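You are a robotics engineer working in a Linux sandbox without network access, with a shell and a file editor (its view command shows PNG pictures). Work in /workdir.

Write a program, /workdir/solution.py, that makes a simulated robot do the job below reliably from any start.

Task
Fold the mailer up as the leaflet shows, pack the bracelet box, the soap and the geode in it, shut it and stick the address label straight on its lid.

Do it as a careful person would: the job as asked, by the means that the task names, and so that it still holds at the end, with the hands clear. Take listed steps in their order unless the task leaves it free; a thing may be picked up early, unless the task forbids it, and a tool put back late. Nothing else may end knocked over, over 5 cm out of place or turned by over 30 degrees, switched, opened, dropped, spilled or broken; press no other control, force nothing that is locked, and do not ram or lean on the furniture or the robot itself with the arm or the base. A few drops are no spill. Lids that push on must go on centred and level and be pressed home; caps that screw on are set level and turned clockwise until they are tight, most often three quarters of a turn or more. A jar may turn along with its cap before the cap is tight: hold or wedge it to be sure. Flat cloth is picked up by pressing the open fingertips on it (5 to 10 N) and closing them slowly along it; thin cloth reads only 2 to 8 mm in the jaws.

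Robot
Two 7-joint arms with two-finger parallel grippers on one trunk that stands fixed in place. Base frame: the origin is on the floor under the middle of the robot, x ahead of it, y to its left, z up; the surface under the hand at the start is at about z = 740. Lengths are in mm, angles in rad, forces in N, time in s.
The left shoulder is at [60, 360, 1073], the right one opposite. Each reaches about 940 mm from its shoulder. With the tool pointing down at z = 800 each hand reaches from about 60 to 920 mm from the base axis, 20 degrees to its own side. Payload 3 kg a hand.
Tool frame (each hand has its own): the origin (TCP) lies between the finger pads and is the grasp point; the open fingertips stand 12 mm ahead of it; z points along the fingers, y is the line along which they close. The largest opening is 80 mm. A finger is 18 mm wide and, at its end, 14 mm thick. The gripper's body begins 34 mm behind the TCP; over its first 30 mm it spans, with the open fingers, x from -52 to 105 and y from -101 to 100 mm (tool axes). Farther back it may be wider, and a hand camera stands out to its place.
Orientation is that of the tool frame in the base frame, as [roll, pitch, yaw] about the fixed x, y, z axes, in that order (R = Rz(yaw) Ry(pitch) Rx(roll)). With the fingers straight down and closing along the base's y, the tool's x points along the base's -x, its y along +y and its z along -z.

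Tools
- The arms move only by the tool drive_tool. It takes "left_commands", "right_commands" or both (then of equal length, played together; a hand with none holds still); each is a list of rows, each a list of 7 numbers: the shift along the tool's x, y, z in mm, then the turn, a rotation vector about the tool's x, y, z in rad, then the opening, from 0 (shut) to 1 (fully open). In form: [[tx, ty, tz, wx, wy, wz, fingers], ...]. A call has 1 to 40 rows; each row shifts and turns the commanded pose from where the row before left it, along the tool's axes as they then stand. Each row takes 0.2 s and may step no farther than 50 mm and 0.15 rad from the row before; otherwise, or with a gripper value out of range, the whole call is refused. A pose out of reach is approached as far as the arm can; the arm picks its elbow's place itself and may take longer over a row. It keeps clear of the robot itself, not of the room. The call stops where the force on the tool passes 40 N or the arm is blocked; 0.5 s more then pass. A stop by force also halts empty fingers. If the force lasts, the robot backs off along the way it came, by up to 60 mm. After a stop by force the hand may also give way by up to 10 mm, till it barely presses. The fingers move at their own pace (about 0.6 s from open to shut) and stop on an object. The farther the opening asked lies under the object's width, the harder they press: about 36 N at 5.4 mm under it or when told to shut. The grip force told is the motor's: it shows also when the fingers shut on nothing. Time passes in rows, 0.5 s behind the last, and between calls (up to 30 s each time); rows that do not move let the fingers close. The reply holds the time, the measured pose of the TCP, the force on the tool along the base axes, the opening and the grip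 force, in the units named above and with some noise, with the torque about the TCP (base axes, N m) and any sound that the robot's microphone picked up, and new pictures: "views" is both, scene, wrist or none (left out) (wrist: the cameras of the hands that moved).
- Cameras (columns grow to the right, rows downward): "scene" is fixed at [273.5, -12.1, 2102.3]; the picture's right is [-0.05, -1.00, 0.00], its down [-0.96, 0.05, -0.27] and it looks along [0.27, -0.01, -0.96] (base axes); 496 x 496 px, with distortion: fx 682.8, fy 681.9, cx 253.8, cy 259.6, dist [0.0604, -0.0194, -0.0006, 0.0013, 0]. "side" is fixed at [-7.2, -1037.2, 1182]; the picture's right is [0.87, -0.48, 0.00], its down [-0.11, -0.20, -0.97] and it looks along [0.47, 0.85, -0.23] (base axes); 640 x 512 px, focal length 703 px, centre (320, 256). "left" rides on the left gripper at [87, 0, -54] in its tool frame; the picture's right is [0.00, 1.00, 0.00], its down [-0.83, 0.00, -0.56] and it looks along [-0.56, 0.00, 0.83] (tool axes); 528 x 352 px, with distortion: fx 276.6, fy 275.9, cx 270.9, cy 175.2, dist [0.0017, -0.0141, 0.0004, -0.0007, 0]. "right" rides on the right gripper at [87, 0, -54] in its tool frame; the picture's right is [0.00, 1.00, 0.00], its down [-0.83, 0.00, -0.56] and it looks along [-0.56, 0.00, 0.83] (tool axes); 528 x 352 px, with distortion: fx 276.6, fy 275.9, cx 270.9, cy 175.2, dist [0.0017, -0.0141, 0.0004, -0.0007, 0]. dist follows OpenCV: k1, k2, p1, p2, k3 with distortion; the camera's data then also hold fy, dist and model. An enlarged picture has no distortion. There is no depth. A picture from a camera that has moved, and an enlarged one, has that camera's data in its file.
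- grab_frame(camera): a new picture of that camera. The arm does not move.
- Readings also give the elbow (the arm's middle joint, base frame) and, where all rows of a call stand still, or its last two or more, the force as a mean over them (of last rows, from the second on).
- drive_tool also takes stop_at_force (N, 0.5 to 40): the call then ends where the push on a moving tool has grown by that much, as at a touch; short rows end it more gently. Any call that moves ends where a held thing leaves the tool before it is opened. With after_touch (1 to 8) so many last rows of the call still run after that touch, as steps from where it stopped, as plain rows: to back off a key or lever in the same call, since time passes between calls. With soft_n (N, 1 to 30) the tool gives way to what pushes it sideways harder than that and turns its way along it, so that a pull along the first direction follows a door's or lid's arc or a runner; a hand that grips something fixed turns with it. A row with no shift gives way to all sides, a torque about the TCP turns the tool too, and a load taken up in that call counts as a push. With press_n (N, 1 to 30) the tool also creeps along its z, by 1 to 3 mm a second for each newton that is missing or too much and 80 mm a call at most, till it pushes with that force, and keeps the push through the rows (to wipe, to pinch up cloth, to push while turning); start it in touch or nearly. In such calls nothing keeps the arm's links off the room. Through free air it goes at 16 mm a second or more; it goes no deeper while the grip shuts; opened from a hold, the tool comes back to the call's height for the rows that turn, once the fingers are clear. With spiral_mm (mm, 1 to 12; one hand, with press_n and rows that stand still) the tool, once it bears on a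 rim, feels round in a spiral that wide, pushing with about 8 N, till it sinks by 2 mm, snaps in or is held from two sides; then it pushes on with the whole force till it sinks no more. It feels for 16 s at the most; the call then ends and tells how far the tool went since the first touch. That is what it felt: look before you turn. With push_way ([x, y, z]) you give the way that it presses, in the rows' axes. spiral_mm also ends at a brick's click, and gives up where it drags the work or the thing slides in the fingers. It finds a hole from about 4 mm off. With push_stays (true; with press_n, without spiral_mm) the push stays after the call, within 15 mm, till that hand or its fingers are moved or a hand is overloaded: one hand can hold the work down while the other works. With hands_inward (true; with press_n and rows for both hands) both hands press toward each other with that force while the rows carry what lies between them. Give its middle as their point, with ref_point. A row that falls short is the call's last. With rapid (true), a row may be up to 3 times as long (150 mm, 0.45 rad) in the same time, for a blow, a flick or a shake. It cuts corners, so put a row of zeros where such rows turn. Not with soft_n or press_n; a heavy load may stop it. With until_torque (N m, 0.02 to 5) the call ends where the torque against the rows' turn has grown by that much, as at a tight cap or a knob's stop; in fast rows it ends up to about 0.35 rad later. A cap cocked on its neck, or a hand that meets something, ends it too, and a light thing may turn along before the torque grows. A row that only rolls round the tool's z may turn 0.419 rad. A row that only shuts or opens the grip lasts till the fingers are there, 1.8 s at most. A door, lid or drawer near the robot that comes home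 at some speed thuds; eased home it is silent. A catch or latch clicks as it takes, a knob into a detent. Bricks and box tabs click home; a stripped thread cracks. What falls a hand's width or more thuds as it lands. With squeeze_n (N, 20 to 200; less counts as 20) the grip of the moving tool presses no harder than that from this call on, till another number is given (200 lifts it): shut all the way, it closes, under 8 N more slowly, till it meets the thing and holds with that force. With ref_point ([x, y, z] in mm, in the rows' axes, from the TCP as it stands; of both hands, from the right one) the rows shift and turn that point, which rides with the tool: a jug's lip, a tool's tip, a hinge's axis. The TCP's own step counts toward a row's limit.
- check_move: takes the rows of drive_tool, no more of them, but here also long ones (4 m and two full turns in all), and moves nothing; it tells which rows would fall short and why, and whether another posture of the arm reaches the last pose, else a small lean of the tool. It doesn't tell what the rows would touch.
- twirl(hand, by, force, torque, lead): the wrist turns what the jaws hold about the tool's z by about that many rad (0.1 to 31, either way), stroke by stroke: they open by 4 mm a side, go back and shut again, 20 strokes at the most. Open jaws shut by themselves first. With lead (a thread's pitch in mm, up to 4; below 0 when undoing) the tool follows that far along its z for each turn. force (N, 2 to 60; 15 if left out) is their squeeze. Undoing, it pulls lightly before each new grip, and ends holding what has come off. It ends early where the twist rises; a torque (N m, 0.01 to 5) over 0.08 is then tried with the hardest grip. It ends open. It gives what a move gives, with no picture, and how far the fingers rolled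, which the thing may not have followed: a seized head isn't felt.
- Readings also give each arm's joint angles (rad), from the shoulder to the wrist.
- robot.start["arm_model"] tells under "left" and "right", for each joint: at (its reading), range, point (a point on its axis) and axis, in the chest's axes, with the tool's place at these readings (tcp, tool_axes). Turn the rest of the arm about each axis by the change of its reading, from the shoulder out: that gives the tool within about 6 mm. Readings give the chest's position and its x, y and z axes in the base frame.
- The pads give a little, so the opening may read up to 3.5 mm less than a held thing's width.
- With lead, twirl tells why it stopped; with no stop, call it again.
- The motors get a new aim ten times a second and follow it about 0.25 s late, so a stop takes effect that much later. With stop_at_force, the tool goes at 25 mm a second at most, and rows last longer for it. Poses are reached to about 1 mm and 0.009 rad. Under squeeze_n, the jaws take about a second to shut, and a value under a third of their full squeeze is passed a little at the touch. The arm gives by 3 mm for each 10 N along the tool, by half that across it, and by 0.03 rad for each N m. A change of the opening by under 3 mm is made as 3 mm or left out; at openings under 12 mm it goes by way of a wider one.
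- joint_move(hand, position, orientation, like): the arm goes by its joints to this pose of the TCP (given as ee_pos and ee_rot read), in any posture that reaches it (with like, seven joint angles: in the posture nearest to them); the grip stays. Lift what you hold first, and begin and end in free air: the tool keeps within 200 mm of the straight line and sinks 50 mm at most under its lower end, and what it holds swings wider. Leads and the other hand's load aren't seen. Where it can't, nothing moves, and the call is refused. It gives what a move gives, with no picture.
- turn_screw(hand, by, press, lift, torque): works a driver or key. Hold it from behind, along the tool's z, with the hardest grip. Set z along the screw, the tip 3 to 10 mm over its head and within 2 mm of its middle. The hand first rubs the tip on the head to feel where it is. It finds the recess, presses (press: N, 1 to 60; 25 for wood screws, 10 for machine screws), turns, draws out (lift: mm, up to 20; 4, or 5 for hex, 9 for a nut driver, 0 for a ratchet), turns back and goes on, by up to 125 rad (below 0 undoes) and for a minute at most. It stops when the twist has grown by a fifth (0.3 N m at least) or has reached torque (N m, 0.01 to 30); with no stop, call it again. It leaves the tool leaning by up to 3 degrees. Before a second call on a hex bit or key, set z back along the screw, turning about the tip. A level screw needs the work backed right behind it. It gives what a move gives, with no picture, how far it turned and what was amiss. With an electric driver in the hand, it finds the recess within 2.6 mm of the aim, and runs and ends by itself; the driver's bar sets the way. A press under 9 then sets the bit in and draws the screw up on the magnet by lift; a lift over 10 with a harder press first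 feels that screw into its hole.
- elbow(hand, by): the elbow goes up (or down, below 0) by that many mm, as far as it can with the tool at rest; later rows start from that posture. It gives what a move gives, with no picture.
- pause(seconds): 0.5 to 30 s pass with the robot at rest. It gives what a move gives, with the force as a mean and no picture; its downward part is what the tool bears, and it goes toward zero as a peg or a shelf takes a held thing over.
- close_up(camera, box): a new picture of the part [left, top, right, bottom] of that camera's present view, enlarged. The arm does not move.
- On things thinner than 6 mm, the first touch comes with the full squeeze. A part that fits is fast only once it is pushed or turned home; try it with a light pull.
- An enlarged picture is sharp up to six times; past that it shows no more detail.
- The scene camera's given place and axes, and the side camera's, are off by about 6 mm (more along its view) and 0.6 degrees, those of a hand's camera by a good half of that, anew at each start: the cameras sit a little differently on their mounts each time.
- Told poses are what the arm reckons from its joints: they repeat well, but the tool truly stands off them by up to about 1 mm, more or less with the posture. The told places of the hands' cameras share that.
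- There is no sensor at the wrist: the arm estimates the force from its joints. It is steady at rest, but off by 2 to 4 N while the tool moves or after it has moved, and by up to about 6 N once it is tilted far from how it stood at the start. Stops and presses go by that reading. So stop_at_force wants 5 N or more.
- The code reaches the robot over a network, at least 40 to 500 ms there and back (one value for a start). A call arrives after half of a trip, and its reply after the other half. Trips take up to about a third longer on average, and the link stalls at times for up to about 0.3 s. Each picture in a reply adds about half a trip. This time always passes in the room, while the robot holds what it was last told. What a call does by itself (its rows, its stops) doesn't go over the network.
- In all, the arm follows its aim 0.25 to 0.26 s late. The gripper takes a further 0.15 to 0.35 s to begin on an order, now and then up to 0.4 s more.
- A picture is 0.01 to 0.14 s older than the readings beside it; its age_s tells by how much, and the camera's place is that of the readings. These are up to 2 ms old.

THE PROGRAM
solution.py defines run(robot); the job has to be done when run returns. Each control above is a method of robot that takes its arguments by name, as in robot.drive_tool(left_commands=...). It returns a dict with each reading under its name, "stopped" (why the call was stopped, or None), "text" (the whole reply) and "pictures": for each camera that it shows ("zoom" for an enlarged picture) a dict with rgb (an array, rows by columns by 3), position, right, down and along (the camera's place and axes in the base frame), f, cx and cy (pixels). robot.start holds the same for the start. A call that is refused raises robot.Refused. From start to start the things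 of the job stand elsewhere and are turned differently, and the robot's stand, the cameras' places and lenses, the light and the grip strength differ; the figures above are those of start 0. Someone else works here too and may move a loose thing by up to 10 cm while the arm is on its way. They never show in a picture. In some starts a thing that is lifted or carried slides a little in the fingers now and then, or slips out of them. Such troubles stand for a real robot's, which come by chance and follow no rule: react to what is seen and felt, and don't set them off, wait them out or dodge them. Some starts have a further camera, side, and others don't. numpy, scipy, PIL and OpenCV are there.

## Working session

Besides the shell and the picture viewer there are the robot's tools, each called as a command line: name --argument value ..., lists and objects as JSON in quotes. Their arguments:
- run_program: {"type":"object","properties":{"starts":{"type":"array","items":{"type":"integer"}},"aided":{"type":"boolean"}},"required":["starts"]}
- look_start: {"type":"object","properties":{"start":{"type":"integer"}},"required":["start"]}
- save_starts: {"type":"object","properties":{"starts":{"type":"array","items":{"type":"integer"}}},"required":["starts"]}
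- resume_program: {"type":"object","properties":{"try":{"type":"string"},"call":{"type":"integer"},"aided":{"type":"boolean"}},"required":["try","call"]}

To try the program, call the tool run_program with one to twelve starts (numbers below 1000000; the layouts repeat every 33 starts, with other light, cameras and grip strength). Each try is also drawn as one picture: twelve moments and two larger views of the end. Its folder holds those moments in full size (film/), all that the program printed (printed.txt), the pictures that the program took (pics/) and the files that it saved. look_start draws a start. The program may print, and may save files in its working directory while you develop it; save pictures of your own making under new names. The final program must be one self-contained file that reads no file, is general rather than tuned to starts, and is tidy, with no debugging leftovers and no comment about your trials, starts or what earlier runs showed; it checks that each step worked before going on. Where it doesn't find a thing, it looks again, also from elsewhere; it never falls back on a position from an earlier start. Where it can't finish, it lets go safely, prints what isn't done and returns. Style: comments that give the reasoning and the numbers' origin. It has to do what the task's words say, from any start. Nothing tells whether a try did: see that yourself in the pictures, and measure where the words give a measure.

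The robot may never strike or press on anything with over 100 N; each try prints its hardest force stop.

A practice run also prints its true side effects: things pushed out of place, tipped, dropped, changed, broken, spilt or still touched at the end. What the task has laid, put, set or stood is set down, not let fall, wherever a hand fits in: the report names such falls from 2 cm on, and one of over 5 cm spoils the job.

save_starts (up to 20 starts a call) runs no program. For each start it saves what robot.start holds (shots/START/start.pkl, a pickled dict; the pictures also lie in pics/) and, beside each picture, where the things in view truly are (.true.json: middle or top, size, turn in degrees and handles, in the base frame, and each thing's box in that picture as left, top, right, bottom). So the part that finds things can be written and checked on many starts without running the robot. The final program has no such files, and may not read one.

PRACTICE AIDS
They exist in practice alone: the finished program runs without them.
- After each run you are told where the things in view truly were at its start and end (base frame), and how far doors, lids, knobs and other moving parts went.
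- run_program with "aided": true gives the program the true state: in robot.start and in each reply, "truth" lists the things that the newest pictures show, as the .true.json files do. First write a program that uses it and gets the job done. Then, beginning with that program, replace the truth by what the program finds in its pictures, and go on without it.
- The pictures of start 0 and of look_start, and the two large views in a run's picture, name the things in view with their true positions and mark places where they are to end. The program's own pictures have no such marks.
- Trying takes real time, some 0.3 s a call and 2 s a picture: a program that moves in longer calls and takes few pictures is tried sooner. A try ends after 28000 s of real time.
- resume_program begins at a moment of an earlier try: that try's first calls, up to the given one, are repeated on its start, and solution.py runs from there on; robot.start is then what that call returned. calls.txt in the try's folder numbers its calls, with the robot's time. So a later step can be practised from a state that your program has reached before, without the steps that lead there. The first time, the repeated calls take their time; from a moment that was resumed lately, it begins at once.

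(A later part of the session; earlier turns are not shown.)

```bash
cd /workdir && ls && wc -l src/*.py
```

```text
dev
pics
runs
shots
solution.py
src
start0
   191 src/a_geometry.py
   352 src/b_vision.py
   326 src/c_motion.py
   260 src/d_plan.py
   826 src/e_steps.py
     9 src/f_run.py
  1964 total
```

```bash
cd /workdir && cat src/a_*.py src/c_*.py
```

```text
"""Folds a flat mailer, packs three goods in it, shuts it and sticks the address label on.

Lengths are in mm and angles in degrees. The mailer's frame has its origin on the table under
the middle of the base, u toward the right wall, v toward the lid and z up.

The mailer is followed by fitting a hinged model of it to its outline in the pictures. Each step
looks, acts, looks again and is repeated if the model does not show what the step was for.
"""
from itertools import islice

import cv2
import numpy as np
from scipy import ndimage
from scipy.spatial.transform import Rotation

HANDS = ('left', 'right')
HAND_ON = {-1: 'left', 1: 'right'}      # the hand on the -u and the +u side, lid away from the robot
OUTWARD = {'left': 1, 'right': -1}      # each hand's own side along the robot's y
SHOULDER = {'left': np.array([60., 360.]), 'right': np.array([60., -360.])}
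TABLE = 740.                            # as told; the hands feel for it where a millimetre matters


class Trouble(Exception):
    """A step did not go as it should."""


class Knock(Trouble):
    """The robot stopped a move because a hand met something."""


# ---------------------------------------------------------------- poses

def sin(a):
    return np.sin(np.radians(a))


def cos(a):
    return np.cos(np.radians(a))


def unit(a):
    return np.array([cos(a), sin(a)])


def bearing(d):
    return np.degrees(np.arctan2(d[1], d[0]))


def wrap(a, low=-180., span=360.):
    return (a - low) % span + low


def ramp(a, *knots):
    """Piecewise linear function of a through the points x0, y0, x1, y1, ..."""
    return float(np.interp(a, knots[0::2], knots[1::2]))


def rotation(vector):
    return cv2.Rodrigues(np.radians(np.asarray(vector, float)))[0]


def pose(p, R=np.eye(3)):
    M = np.eye(4)
    M[:3, :3], M[:3, 3] = R, p
    return M


def flat(x, y, yaw, z=TABLE):
    return pose([x, y, z], rotation([0, 0, yaw]))


def apply(M, points):
    return np.asarray(points, float) @ M[:3, :3].T + M[:3, 3]


def moved(M, shift):
    return pose(M[:3, 3] + shift, M[:3, :3])


def raised(M, dz):
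    return moved(M, [0, 0, dz])


def down(camera, lean_to=0., lean=0.):
    """A hand that points down, its camera toward the bearing `camera`, its top leant toward `lean_to`."""
    return rotation(lean * np.array([-sin(lean_to), cos(lean_to), 0])) @ rotation([0, 0, camera]) @ np.diag([1., -1, -1])


def tip(p, R, x=0., y=0.):
    """The tool pose that puts the point (x, y) of the fingertips' end plane at p."""
    return pose(np.asarray(p, float) - R @ [x, y, 12], R)


def finger_edge(p, R, toward, opening):
    """The tool pose that puts the outer bottom edge of the finger facing `toward` at p."""
    return tip(p, R, y=np.sign(R[:2, 1] @ toward) * (opening / 2 + 14))


def hand_balls(opening):
    """The hand as balls (x, y, z, radius) in the tool frame, sized from pictures of it."""
    balls = [(0, s * (opening / 2 + y), z, r) for s in (1, -1) for y, z, r in ((7, 3, 9), (10, -10, 9), (16, -25, 11))]
    balls += [(0, y, -54, 21) for y in np.linspace(-80, 80, 9)] + [(0, y, -82, 27) for y in np.linspace(-75, 75, 7)]
    balls += [(92, 0, -67, 19), (70, 0, -82, 9), (50, 0, -95, 9), (-40, 0, -65, 17), (-40, 0, -82, 17)]
    balls += [(3, -55, -135, 30), (0, 0, -135, 46), (0, 0, -170, 46), (0, 0, -205, 54), (0, 0, -245, 54)]
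    return np.array(balls, float)


def box_distance(frame, half, points):
    q = np.abs((points - frame[:3, 3]) @ frame[:3, :3]) - half
    return np.linalg.norm(np.maximum(q, 0), axis=-1) + np.minimum(q.max(-1), 0)


# ---------------------------------------------------------------- the mailer's model

CARD = 3.
SIDE = {-1: 'left ', 1: 'right '}


def cut_blank():
    """name: (parent, point on the crease, way out from the crease, outline), measured on the flat blank."""
    def both(half):
        return half + [(-u, v) for u, v in half[::-1]]
    panels = {
        'base': (None, None, None, both([(93, -54), (93, 54)])),
        'front': ('base', (0, -54), (0, -1), both([(90.5, -111.5), (90.5, -54)])),
        'back': ('base', (0, 54), (0, 1), both([(90.5, 54), (90.5, 111.5)])),
        'lid': ('back', (0, 111.5), (0, 1), both([(82.5, 111.5), (82.5, 215.5)])),
        'tuck': ('lid', (0, 215.5), (0, 1), both([(77, 215.5), (77, 245), (75.5, 253), (71, 260), (63, 265.2), (53, 266.8)]))}
    ear = [(90, 56.8), (135.2, 56.8), (139.2, 61), (139.2, 93.5), (114.3, 107.7), (90, 109.3)]
    wing = [(81.3, 114), (89.7, 115.2), (97.7, 118.8), (105.4, 124.5), (114.5, 134), (123.5, 146.5), (130.4, 158.5),
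            (130.4, 191.5), (81.3, 209.2)]
    for s, side in SIDE.items():
        for name, parent, outline in (
                ('back ear', 'back', ear), ('front ear', 'front', [(u, -v) for u, v in ear]), ('wing', 'lid', wing),
                ('outer', 'base', [(93, -55.3), (151, -55.3), (151, 55.3), (93, 55.3)]),
                ('top', side + 'outer', [(151, -51.2), (158, -51), (158, 51), (151, 51.2)]),
                ('inner', side + 'top', [(158, -51), (213.2, -47.9), (213.2, 47.9), (158, 51)])):
            panels[side + name] = (parent, (s * outline[0][0], 0), (s, 0), [(s * u, v) for u, v in outline])
    return panels


PANELS = cut_blank()
OUTLINE = {name: np.c_[panel[3], np.full(len(panel[3]), CARD / 2)] for name, panel in PANELS.items()}


def rim_samples(name):
    """Points along a panel's rim, with the rim's outward normal and whether the rim is a crease there."""
    corners = OUTLINE[name]
    creases = [(point, way) for other, (parent, point, way, _) in PANELS.items() if parent and name in (other, parent)]
    rows = []
    for a, b in zip(corners, np.roll(corners, -1, 0)):
        length = np.linalg.norm(b - a)
        normal = np.cross(b - a, [0, 0, 1]) / length
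        normal *= np.sign(normal @ (a - corners.mean(0)))
        crease = any(abs(normal[:2] @ way) > .99 and abs((a[:2] - point) @ way) < 1.5 for point, way in creases)
        count = int(length // 6)
        rows += [[*(a + (b - a) * (i + .5) / count), *normal, crease] for i in range(count)]
    return np.array(rows)


RIM = {name: rim_samples(name) for name in PANELS}
BLANK_POINTS = np.vstack([rim[::3, :3] for rim in RIM.values()])


def frame_of(state):
    """A mailer's state is a dict of x, y, yaw and the fold angle of each panel that is not flat."""
    return flat(state['x'], state['y'], state['yaw'])


def panel_frames(state):
    frames = {'base': frame_of(state)}
    for name, (parent, point, way, _) in PANELS.items():
        if parent:
            frames[name] = frames[parent]
            if state.get(name):
                R = rotation(np.array([way[1], -way[0], 0]) * state[name])
                hinge = np.array([*point, CARD / 2])
                frames[name] = frames[parent] @ pose(hinge - R @ hinge, R)
    return frames


def panel_boxes(state):
    return [(frame @ pose((OUTLINE[name].max(0) + OUTLINE[name].min(0)) / 2), np.ptp(OUTLINE[name], axis=0) / 2 + [0, 0, CARD / 2])
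            for name, frame in panel_frames(state).items()]


def middle_of(state):
    points = np.vstack([apply(frame, OUTLINE[name]) for name, frame in panel_frames(state).items()])
    return (points.max(0) + points.min(0)) / 2


# ---------------------------------------------------------------- the room

class Room:
    """What is known to stand on the table, and how far a hand is from it."""
    CELL = 5.
    GRID = plane((650, 0), 760, CELL, TABLE)
    CLUTTER_HEIGHT = 250.               # taken for whatever hides the table and is not part of the job

    def __init__(self):
        self.mailer = None
        self.label = None
        self.goods = {}
        self.edge = None
        self.clutter = None

    def chart(self, views):
        """Finds the table's front edge and how far each place is from where no view shows bare table."""
        x, y = self.GRID[..., 0], self.GRID[..., 1]
        bare = np.zeros(x.shape, bool)
        for view in views:
            wood = (view.red > .05) & (view.red < .25) & (view.blue > -.5) & (view.light > .25)
            wood &= view.red + view.blue < -.05         # the floor is redder than the table
            bare |= view.sample((wood & view.clear) | view.teal, self.GRID) > .5
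        share = ndimage.minimum_filter1d(bare[:, (y[0] > -200) & (y[0] < 450)].mean(1), 13, origin=-6)
        self.edge = float(x[np.argmax(share > .6), 0])
        for centre, radius in [(good[:2, 3], 75) for good in self.goods.values()] + [(self.feeder()[0][:2, 3], 135)]:
            bare |= np.hypot(x - centre[0], y - centre[1]) < radius
        bare |= (x < self.edge + 25) | (y < self.label[1, 3]) & (x < self.label[0, 3] + 120)
        hidden = ndimage.binary_opening(~ndimage.binary_opening(bare, iterations=2), iterations=2)
        self.clutter = ndimage.distance_transform_edt(~hidden) * self.CELL

    def feeder(self):
        """The feeder's box, lengthened by the label that stands out of it."""
        overhang = LABEL[1] / 2
        return (self.label @ pose([(FEEDER[0] - overhang) / 2, 0, -FEEDER[2] / 2]),
                np.array([FEEDER[0] + overhang, FEEDER[1], FEEDER[2]]) / 2)

    def fixed_gaps(self, points):
        """Distances from the things that must stay where they are."""
        gaps = np.full(points.shape[:-1], 1e3)
        if self.label is not None:
            gaps = box_distance(*self.feeder(), points)
        if self.clutter is not None:
            cells = np.clip(np.rint((points[..., :2] - self.GRID[0, 0, :2]) / self.CELL).astype(int), 0, len(self.GRID) - 1)
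            over = np.maximum(points[..., 2] - TABLE - self.CLUTTER_HEIGHT, 0)
            gaps = np.minimum(gaps, np.hypot(self.clutter[cells[..., 0], cells[..., 1]], over))
        return gaps

    def goods_gaps(self, points, but=None):
        gaps = np.full(points.shape[:-1], 1e3)
        for name, frame in self.goods.items():
            if name != but:
                half = np.array(GOODS[name]) / 2
                gaps = np.minimum(gaps, box_distance(raised(frame, half[2]), half, points))
        return gaps

    def gaps(self, balls):
        """The least distance from anything, for each set of balls."""
        points = balls[..., :3]
        gaps = np.minimum.reduce([self.fixed_gaps(points), self.goods_gaps(points), points[..., 2] - TABLE])
        for frame, half in panel_boxes(self.mailer) if self.mailer else ():
            gaps = np.minimum(gaps, box_distance(frame, half, points))
        return (gaps - balls[..., 3]).min(-1)


def balls_at(P, opening, load=None):
    balls = hand_balls(opening) if load is None else np.vstack([hand_balls(opening), load])
    return np.c_[apply(P, balls[:, :3]), balls[:, 3]]


def gaps_between(a, b):
    apart = np.linalg.norm(a[..., :, None, :3] - b[..., None, :, :3], axis=-1)
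    return (apart - a[..., :, None, 3] - b[..., None, :, 3]).min((-1, -2))


# ---------------------------------------------------------------- the arms

def turn_between(A, B):
    return Rotation.from_matrix(A[:3, :3].T @ B[:3, :3]).as_rotvec()


def blend(hand, A, B):
    """Poses from A to B, 12 mm and 2.5 degrees apart at most, rolling the way that the wrist can."""
    def parts(P):
        top = -P[:3, 2]
        lean = np.degrees(np.arccos(np.clip(top[2], -1, 1))) * np.r_[unit(bearing(top) + 90), 0]
        camera = bearing(rotation(-lean) @ P[:3, 0])
        return np.r_[P[:3, 3], lean, wrap(camera, -40 if hand == 'left' else 40)]     # the last joint's range
    a, b = parts(A), parts(B)
    count = max(np.linalg.norm(b[:3] - a[:3]) / 12, (np.linalg.norm(b[3:6] - a[3:6]) + abs(b[6] - a[6])) / 2.5, 1)
    return [pose(p[:3], rotation(p[3:6]) @ down(p[6])) for p in np.linspace(a, b, int(np.ceil(count)) + 1)[1:]]


class Arms:
    """Drives the hands: along given paths for the work, round obstacles in between."""

    def __init__(self, robot, room):
        self.robot, self.room = robot, room
        self.readings = dict(robot.start)
        self.jaws = {hand: min(80., self.opening(hand)) for hand in HANDS}
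        self.aim = {hand: self.pose(hand) for hand in HANDS}
        self.load = dict.fromkeys(HANDS)            # balls round what a hand carries

    def pose(self, hand):
        return pose(self.readings[hand + '_ee_pos'], Rotation.from_euler('xyz', self.readings[hand + '_ee_rot']).as_matrix())

    def opening(self, hand):
        return float(self.readings[hand + '_opening'])

    def give(self, hand):
        """How far the hand is held off its aim: the arm yields by about 0.4 mm for each newton."""
        return self.pose(hand)[:3, 3] - self.aim[hand][:3, 3]

    def balls(self, hand):
        return balls_at(self.pose(hand), self.opening(hand), self.load[hand])

    def forearm(self, hand):
        """Balls along the forearm, from the wrist's middle (fifth joint) toward the elbow (fourth)."""
        model = self.robot.start['arm_model'][hand]
        M, joints = pose(self.readings['chest position'], np.transpose(self.readings['chest axes'])), []
        for point, axis, at, angle in zip(model['point'], model['axis'], model['at'], self.readings[hand + '_joint angles']):
            joints.append(apply(M, point))
            R = rotation(np.degrees(angle - at) * np.array(axis))
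            M = M @ pose(point - R @ point, R)
        return np.c_[np.linspace(joints[4], joints[3], 6), np.full(6, 80.)]      # with the room that the robot keeps

    def note(self, reply):
        self.readings.update(reply)
        return reply

    def pause(self, seconds):
        self.note(self.robot.pause(seconds=seconds))

    def rows(self, tracks, indices):
        """The robot's commands that lead from the present aim through these entries (pose, opening) of the tracks."""
        commands = {}
        for hand, track in tracks.items():
            A, commands[hand + '_commands'] = self.aim[hand], []
            for P, opening in (track[min(index, len(track) - 1)] for index in indices):
                row = *A[:3, :3].T @ (P[:3, 3] - A[:3, 3]), *turn_between(A, P), opening / 80
                commands[hand + '_commands'].append([float(c) for c in row])
                A = P
        return commands

    def play(self, tracks, **options):
        """Drives along the tracks, one entry a row. Returns whether a held thing left the fingers."""
        length = max(map(len, tracks.values()))
        for first in range(0, length, 40):
            indices = range(first, min(first + 40, length))
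            reply = self.note(self.robot.drive_tool(**self.rows(tracks, indices), **options))
            for hand, track in tracks.items():
                self.aim[hand], self.jaws[hand] = track[min(indices[-1], len(track) - 1)]
            short = 'out of reach' in reply['text'] and max(np.linalg.norm(self.give(hand)) for hand in tracks) > 12
            if reply['stopped'] or short:
                if 'held thing' in (reply['stopped'] or ''):
                    self.aim.update({hand: self.pose(hand) for hand in tracks})
                    return True
                self.aim = {hand: self.pose(hand) for hand in HANDS}        # a stop slackens both arms
                raise Knock(reply['stopped']) if reply['stopped'] else Trouble('a hand did not reach its place')
        return False

    def can_play(self, tracks):
        length = max(map(len, tracks.values()))
        indices = np.linspace(length - 1, 0, min(length, 12), endpoint=False).astype(int)[::-1]
        return 'fall short' not in self.robot.check_move(**self.rows(tracks, indices))['text']

    def move(self, paths, step=10., jaws=None, **options):
        """Straight through the given poses, `step` mm a row, the hands keeping pace with each other."""
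        paths = {hand: path if isinstance(path, list) else [path] for hand, path in paths.items()}
        jaws = {**self.jaws, **(jaws or {})}
        tracks = {hand: [] for hand in paths}
        at = dict(self.aim)
        for index in range(max(map(len, paths.values()))):
            to = {hand: path[min(index, len(path) - 1)] for hand, path in paths.items()}
            count = int(np.ceil(max(max(np.linalg.norm(to[hand][:3, 3] - at[hand][:3, 3]) / step,
                                        np.linalg.norm(turn_between(at[hand], to[hand])) / .1, 1) for hand in paths)))
            for hand in paths:
                A, shift, turn = at[hand], to[hand][:3, 3] - at[hand][:3, 3], np.degrees(turn_between(at[hand], to[hand]))
                tracks[hand] += [(pose(A[:3, 3] + t * shift, A[:3, :3] @ rotation(t * turn)), jaws[hand])
                                 for t in np.arange(1, count + 1) / count]
            at = to
        if self.play(tracks, **options):
            # Card that slides out from between the fingers ends a call as a dropped thing does.
            if any(self.load[hand] is not None for hand in paths):
                raise Trouble('the thing slipped out of the fingers')
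            self.move(at, step, jaws, **options)

    def grip(self, hand, opening, **options):
        self.move({hand: self.aim[hand]}, jaws={hand: opening}, **options)

    def land(self, places, depth):
        """Comes down on the places, slowly at the end since the arm stops late, and aims `depth` below them.

        An arm that aims straight down also pushes away from its shoulder, with a third of the force. That is all
        the friction there is between card and table, so the aim is drawn toward the shoulder to cancel it."""
        self.move({hand: raised(P, 4.5) for hand, P in places.items()}, 8)
        aims = {**self.aim, **{hand: moved(P, depth * np.r_[.3 * unit(bearing(SHOULDER[hand] - P[:2, 3])), -1])
                               for hand, P in places.items()}}
        try:
            self.move({hand: aims[hand] for hand in places}, 1.2 if depth < 3 else 1.5)
        except Knock:       # the table is so hard that even this touch can trip the force stop
            self.move(aims, 1.2)

    def feel(self, places):
        """Touches down on the places and returns by how much each lies higher than thought."""
        self.land(places, 2.5)
        for _ in range(2):
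            short = {hand: raised(self.aim[hand], -1.5) for hand in places if self.give(hand)[2] < 1.2}
            if short:
                self.move(short, 1.5)
        return {hand: self.pose(hand)[2, 3] - P[2, 3] for hand, P in places.items()}

    def routes(self, hand, goal, opening, other=None):
        """Tracks to the goal that keep clear of the room and of the balls `other`: the roomy ones first, shortest first."""
        start, before = self.aim[hand], self.jaws[hand]

        def gaps(track):
            balls = np.array([balls_at(P, jaws, self.load[hand]) for P, jaws in track])
            return np.minimum(self.room.gaps(balls), 1e3 if other is None else gaps_between(balls, other))

        def leg(A, B, jaws):
            track = [(P, jaws) for P in blend(hand, A, B)] if A is not B else []
            return track, gaps(track) if track else []

        def doors(P):
            """Ways out of a tight place: none, back along the fingers, up, and out to the hand's own side."""
            shifts = [-70 * P[:3, 2]] + [[0, OUTWARD[hand] * y, z] for y, z in ((0, 40), (0, 100), (0, 180), (0, 270), (120, 20), (140, 140))]
            return [P] + [moved(P, shift) for shift in shifts if P[2, 3] + shift[2] < TABLE + 400]

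        if other is not None and gaps_between(balls_at(goal, opening), other) < 2:
            return
        ends = gaps([(start, before), (goal, opening)])
        ways = [(A, B, out, into) for ins in [[(B, leg(B, goal, opening)) for B in doors(goal)]]
                for A, out in ((A, leg(start, A, before)) for A in doors(start)) for B, into in ins]
        tight = []
        for A, B, out, into in sorted(ways, key=lambda way: 12 * len(way[2][0] + way[3][0]) + np.linalg.norm((way[0] - way[1])[:3, 3])):
            legs = out, leg(A, B, opening), into
            track, found = [row for part in legs for row in part[0]], np.concatenate([part[1] for part in legs])
            # 25 mm are kept where possible; near its ends the way may be as tight as they are.
            need = np.repeat([min(25, ends[0] - 3), 25, min(25, ends[1] - 3)], [len(part[0]) for part in legs])
            index = np.arange(len(track))
            slack = (found - np.minimum.reduce([need, ends[0] - 3 + 3 * index, ends[1] - 3 + 3 * index[::-1]])).min()
            # A stop takes 0.25 s to act: 12 mm a row keeps a blow small; three times that only far from everything.
            near = ndimage.minimum_filter1d(found, 5) < 55
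            track = [row for k, row in enumerate(track) if near[k] or k % 3 == 2 or k >= len(track) - 2]
            if slack >= 0:
                yield track
            elif found.min() >= min(2, ends.min() - 3):
                tight.append((slack, track))
        yield from (track for _, track in sorted(tight, key=lambda way: -way[0]))

    def travel(self, goals, jaws=None):
        """Takes the hands through free air to their goals, together if they can, else one after the other."""
        jaws = {**self.jaws, **(jaws or {})}
        if len(goals) == 2:
            tracks = {hand: next(self.routes(hand, goals[hand], jaws[hand]), None) for hand in HANDS}
            if all(tracks.values()):
                length = max(map(len, tracks.values()))
                apart = gaps_between(*(np.array([balls_at(*tracks[hand][min(index, len(tracks[hand]) - 1)], self.load[hand])
                                                 for index in range(length)]) for hand in HANDS))
                if apart[-1] > 2 and apart.min() > min(45, apart[0] - 3, apart[-1] - 3) and self.can_play(tracks):
                    return self.arrive(tracks)

        def other(hand):
            return np.vstack([self.balls(opposite(hand)), self.forearm(opposite(hand))])
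        for hand in sorted(goals, key=lambda hand: -gaps_between(balls_at(goals[hand], jaws[hand]), other(hand))):
            routes = islice(self.routes(hand, goals[hand], jaws[hand], other(hand)), 10)
            track = next((track for track in routes if self.can_play({hand: track})), None)
            if track is None:
                raise Trouble(f'no clear way for the {hand} hand')
            self.arrive({hand: track})

    def arrive(self, tracks):
        """Plays the tracks, then counts on from where the hands truly are, so that the arm's standing error drops out."""
        if self.play(tracks):
            raise Trouble('the thing slipped out of the fingers')
        for hand in tracks:
            # An elbow creeps inward as the hand turns, and the robot then keeps the other arm far off.
            inward = unit(bearing(self.pose(hand)[:2, 3] - SHOULDER[hand]) - 90 * OUTWARD[hand])
            if (self.readings[hand + '_elbow'][:2] - SHOULDER[hand]) @ inward > 35:
                self.note(self.robot.elbow(hand=hand, by=200))
        for attempt in range(3):
            self.aim.update({hand: self.pose(hand) for hand in tracks})
            off = {hand: max(np.linalg.norm(self.aim[hand][:3, 3] - track[-1][0][:3, 3]),
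                             200 * np.linalg.norm(turn_between(self.aim[hand], track[-1][0]))) for hand, track in tracks.items()}
            if max(off.values()) < 5:
                return
            if max(off.values()) > 60 or attempt == 2:
                raise Trouble(f'the {max(off, key=off.get)} hand did not reach its place')
            self.move({hand: track[-1][0] for hand, track in tracks.items()}, 8)

    def withdraw(self):
        """Lets go of any card and draws both hands back along their fingers."""
        self.pause(.5)
        for hand in HANDS:
            self.aim[hand] = self.pose(hand)
            if self.room.gaps(self.balls(hand)) < 30:
                if self.load[hand] is None and 1 < self.opening(hand) < 20:
                    self.grip(hand, 30.)
                self.move({hand: raised(self.aim[hand] @ pose([0, 0, -45]), 10)}, 5)
                self.aim[hand] = self.pose(hand)


def opposite(hand):
    return HANDS[hand == 'left']


def reach_left(hand, P):
    """How much farther the arm could stretch at this pose.

    Its wrist gets 720 mm from the shoulder and lies 207 mm behind the tool's origin, 88 mm off the tool's axis."""
    arm = P[:3, 3] - 207 * P[:3, 2] - [*SHOULDER[hand], 1073]
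    return 720 - np.hypot(arm @ P[:3, 2], np.linalg.norm(np.cross(arm, P[:3, 2])) - 88)


def camera_pose(hand, target, side, elevation, distance):
    """The tool pose whose camera looks at the target from the bearing `side`, or as nearly so as the arm allows."""
    eye = np.asarray(target) + distance * np.r_[cos(elevation) * unit(side), sin(elevation)]
    eye[0] = max(eye[0], 300)                       # in front of the chest
    arm = eye[:2] - SHOULDER[hand]
    eye[:2] -= arm * max(0, 1 - 650 / np.linalg.norm(arm))
    side, elevation = bearing(eye - target), bearing([np.linalg.norm((eye - target)[:2]), eye[2] - target[2]])
    R = down(side, side, 56 - elevation)            # the camera looks 34 degrees off the fingers' line
    return pose(eye - R @ [87, 0, -54], R)
```

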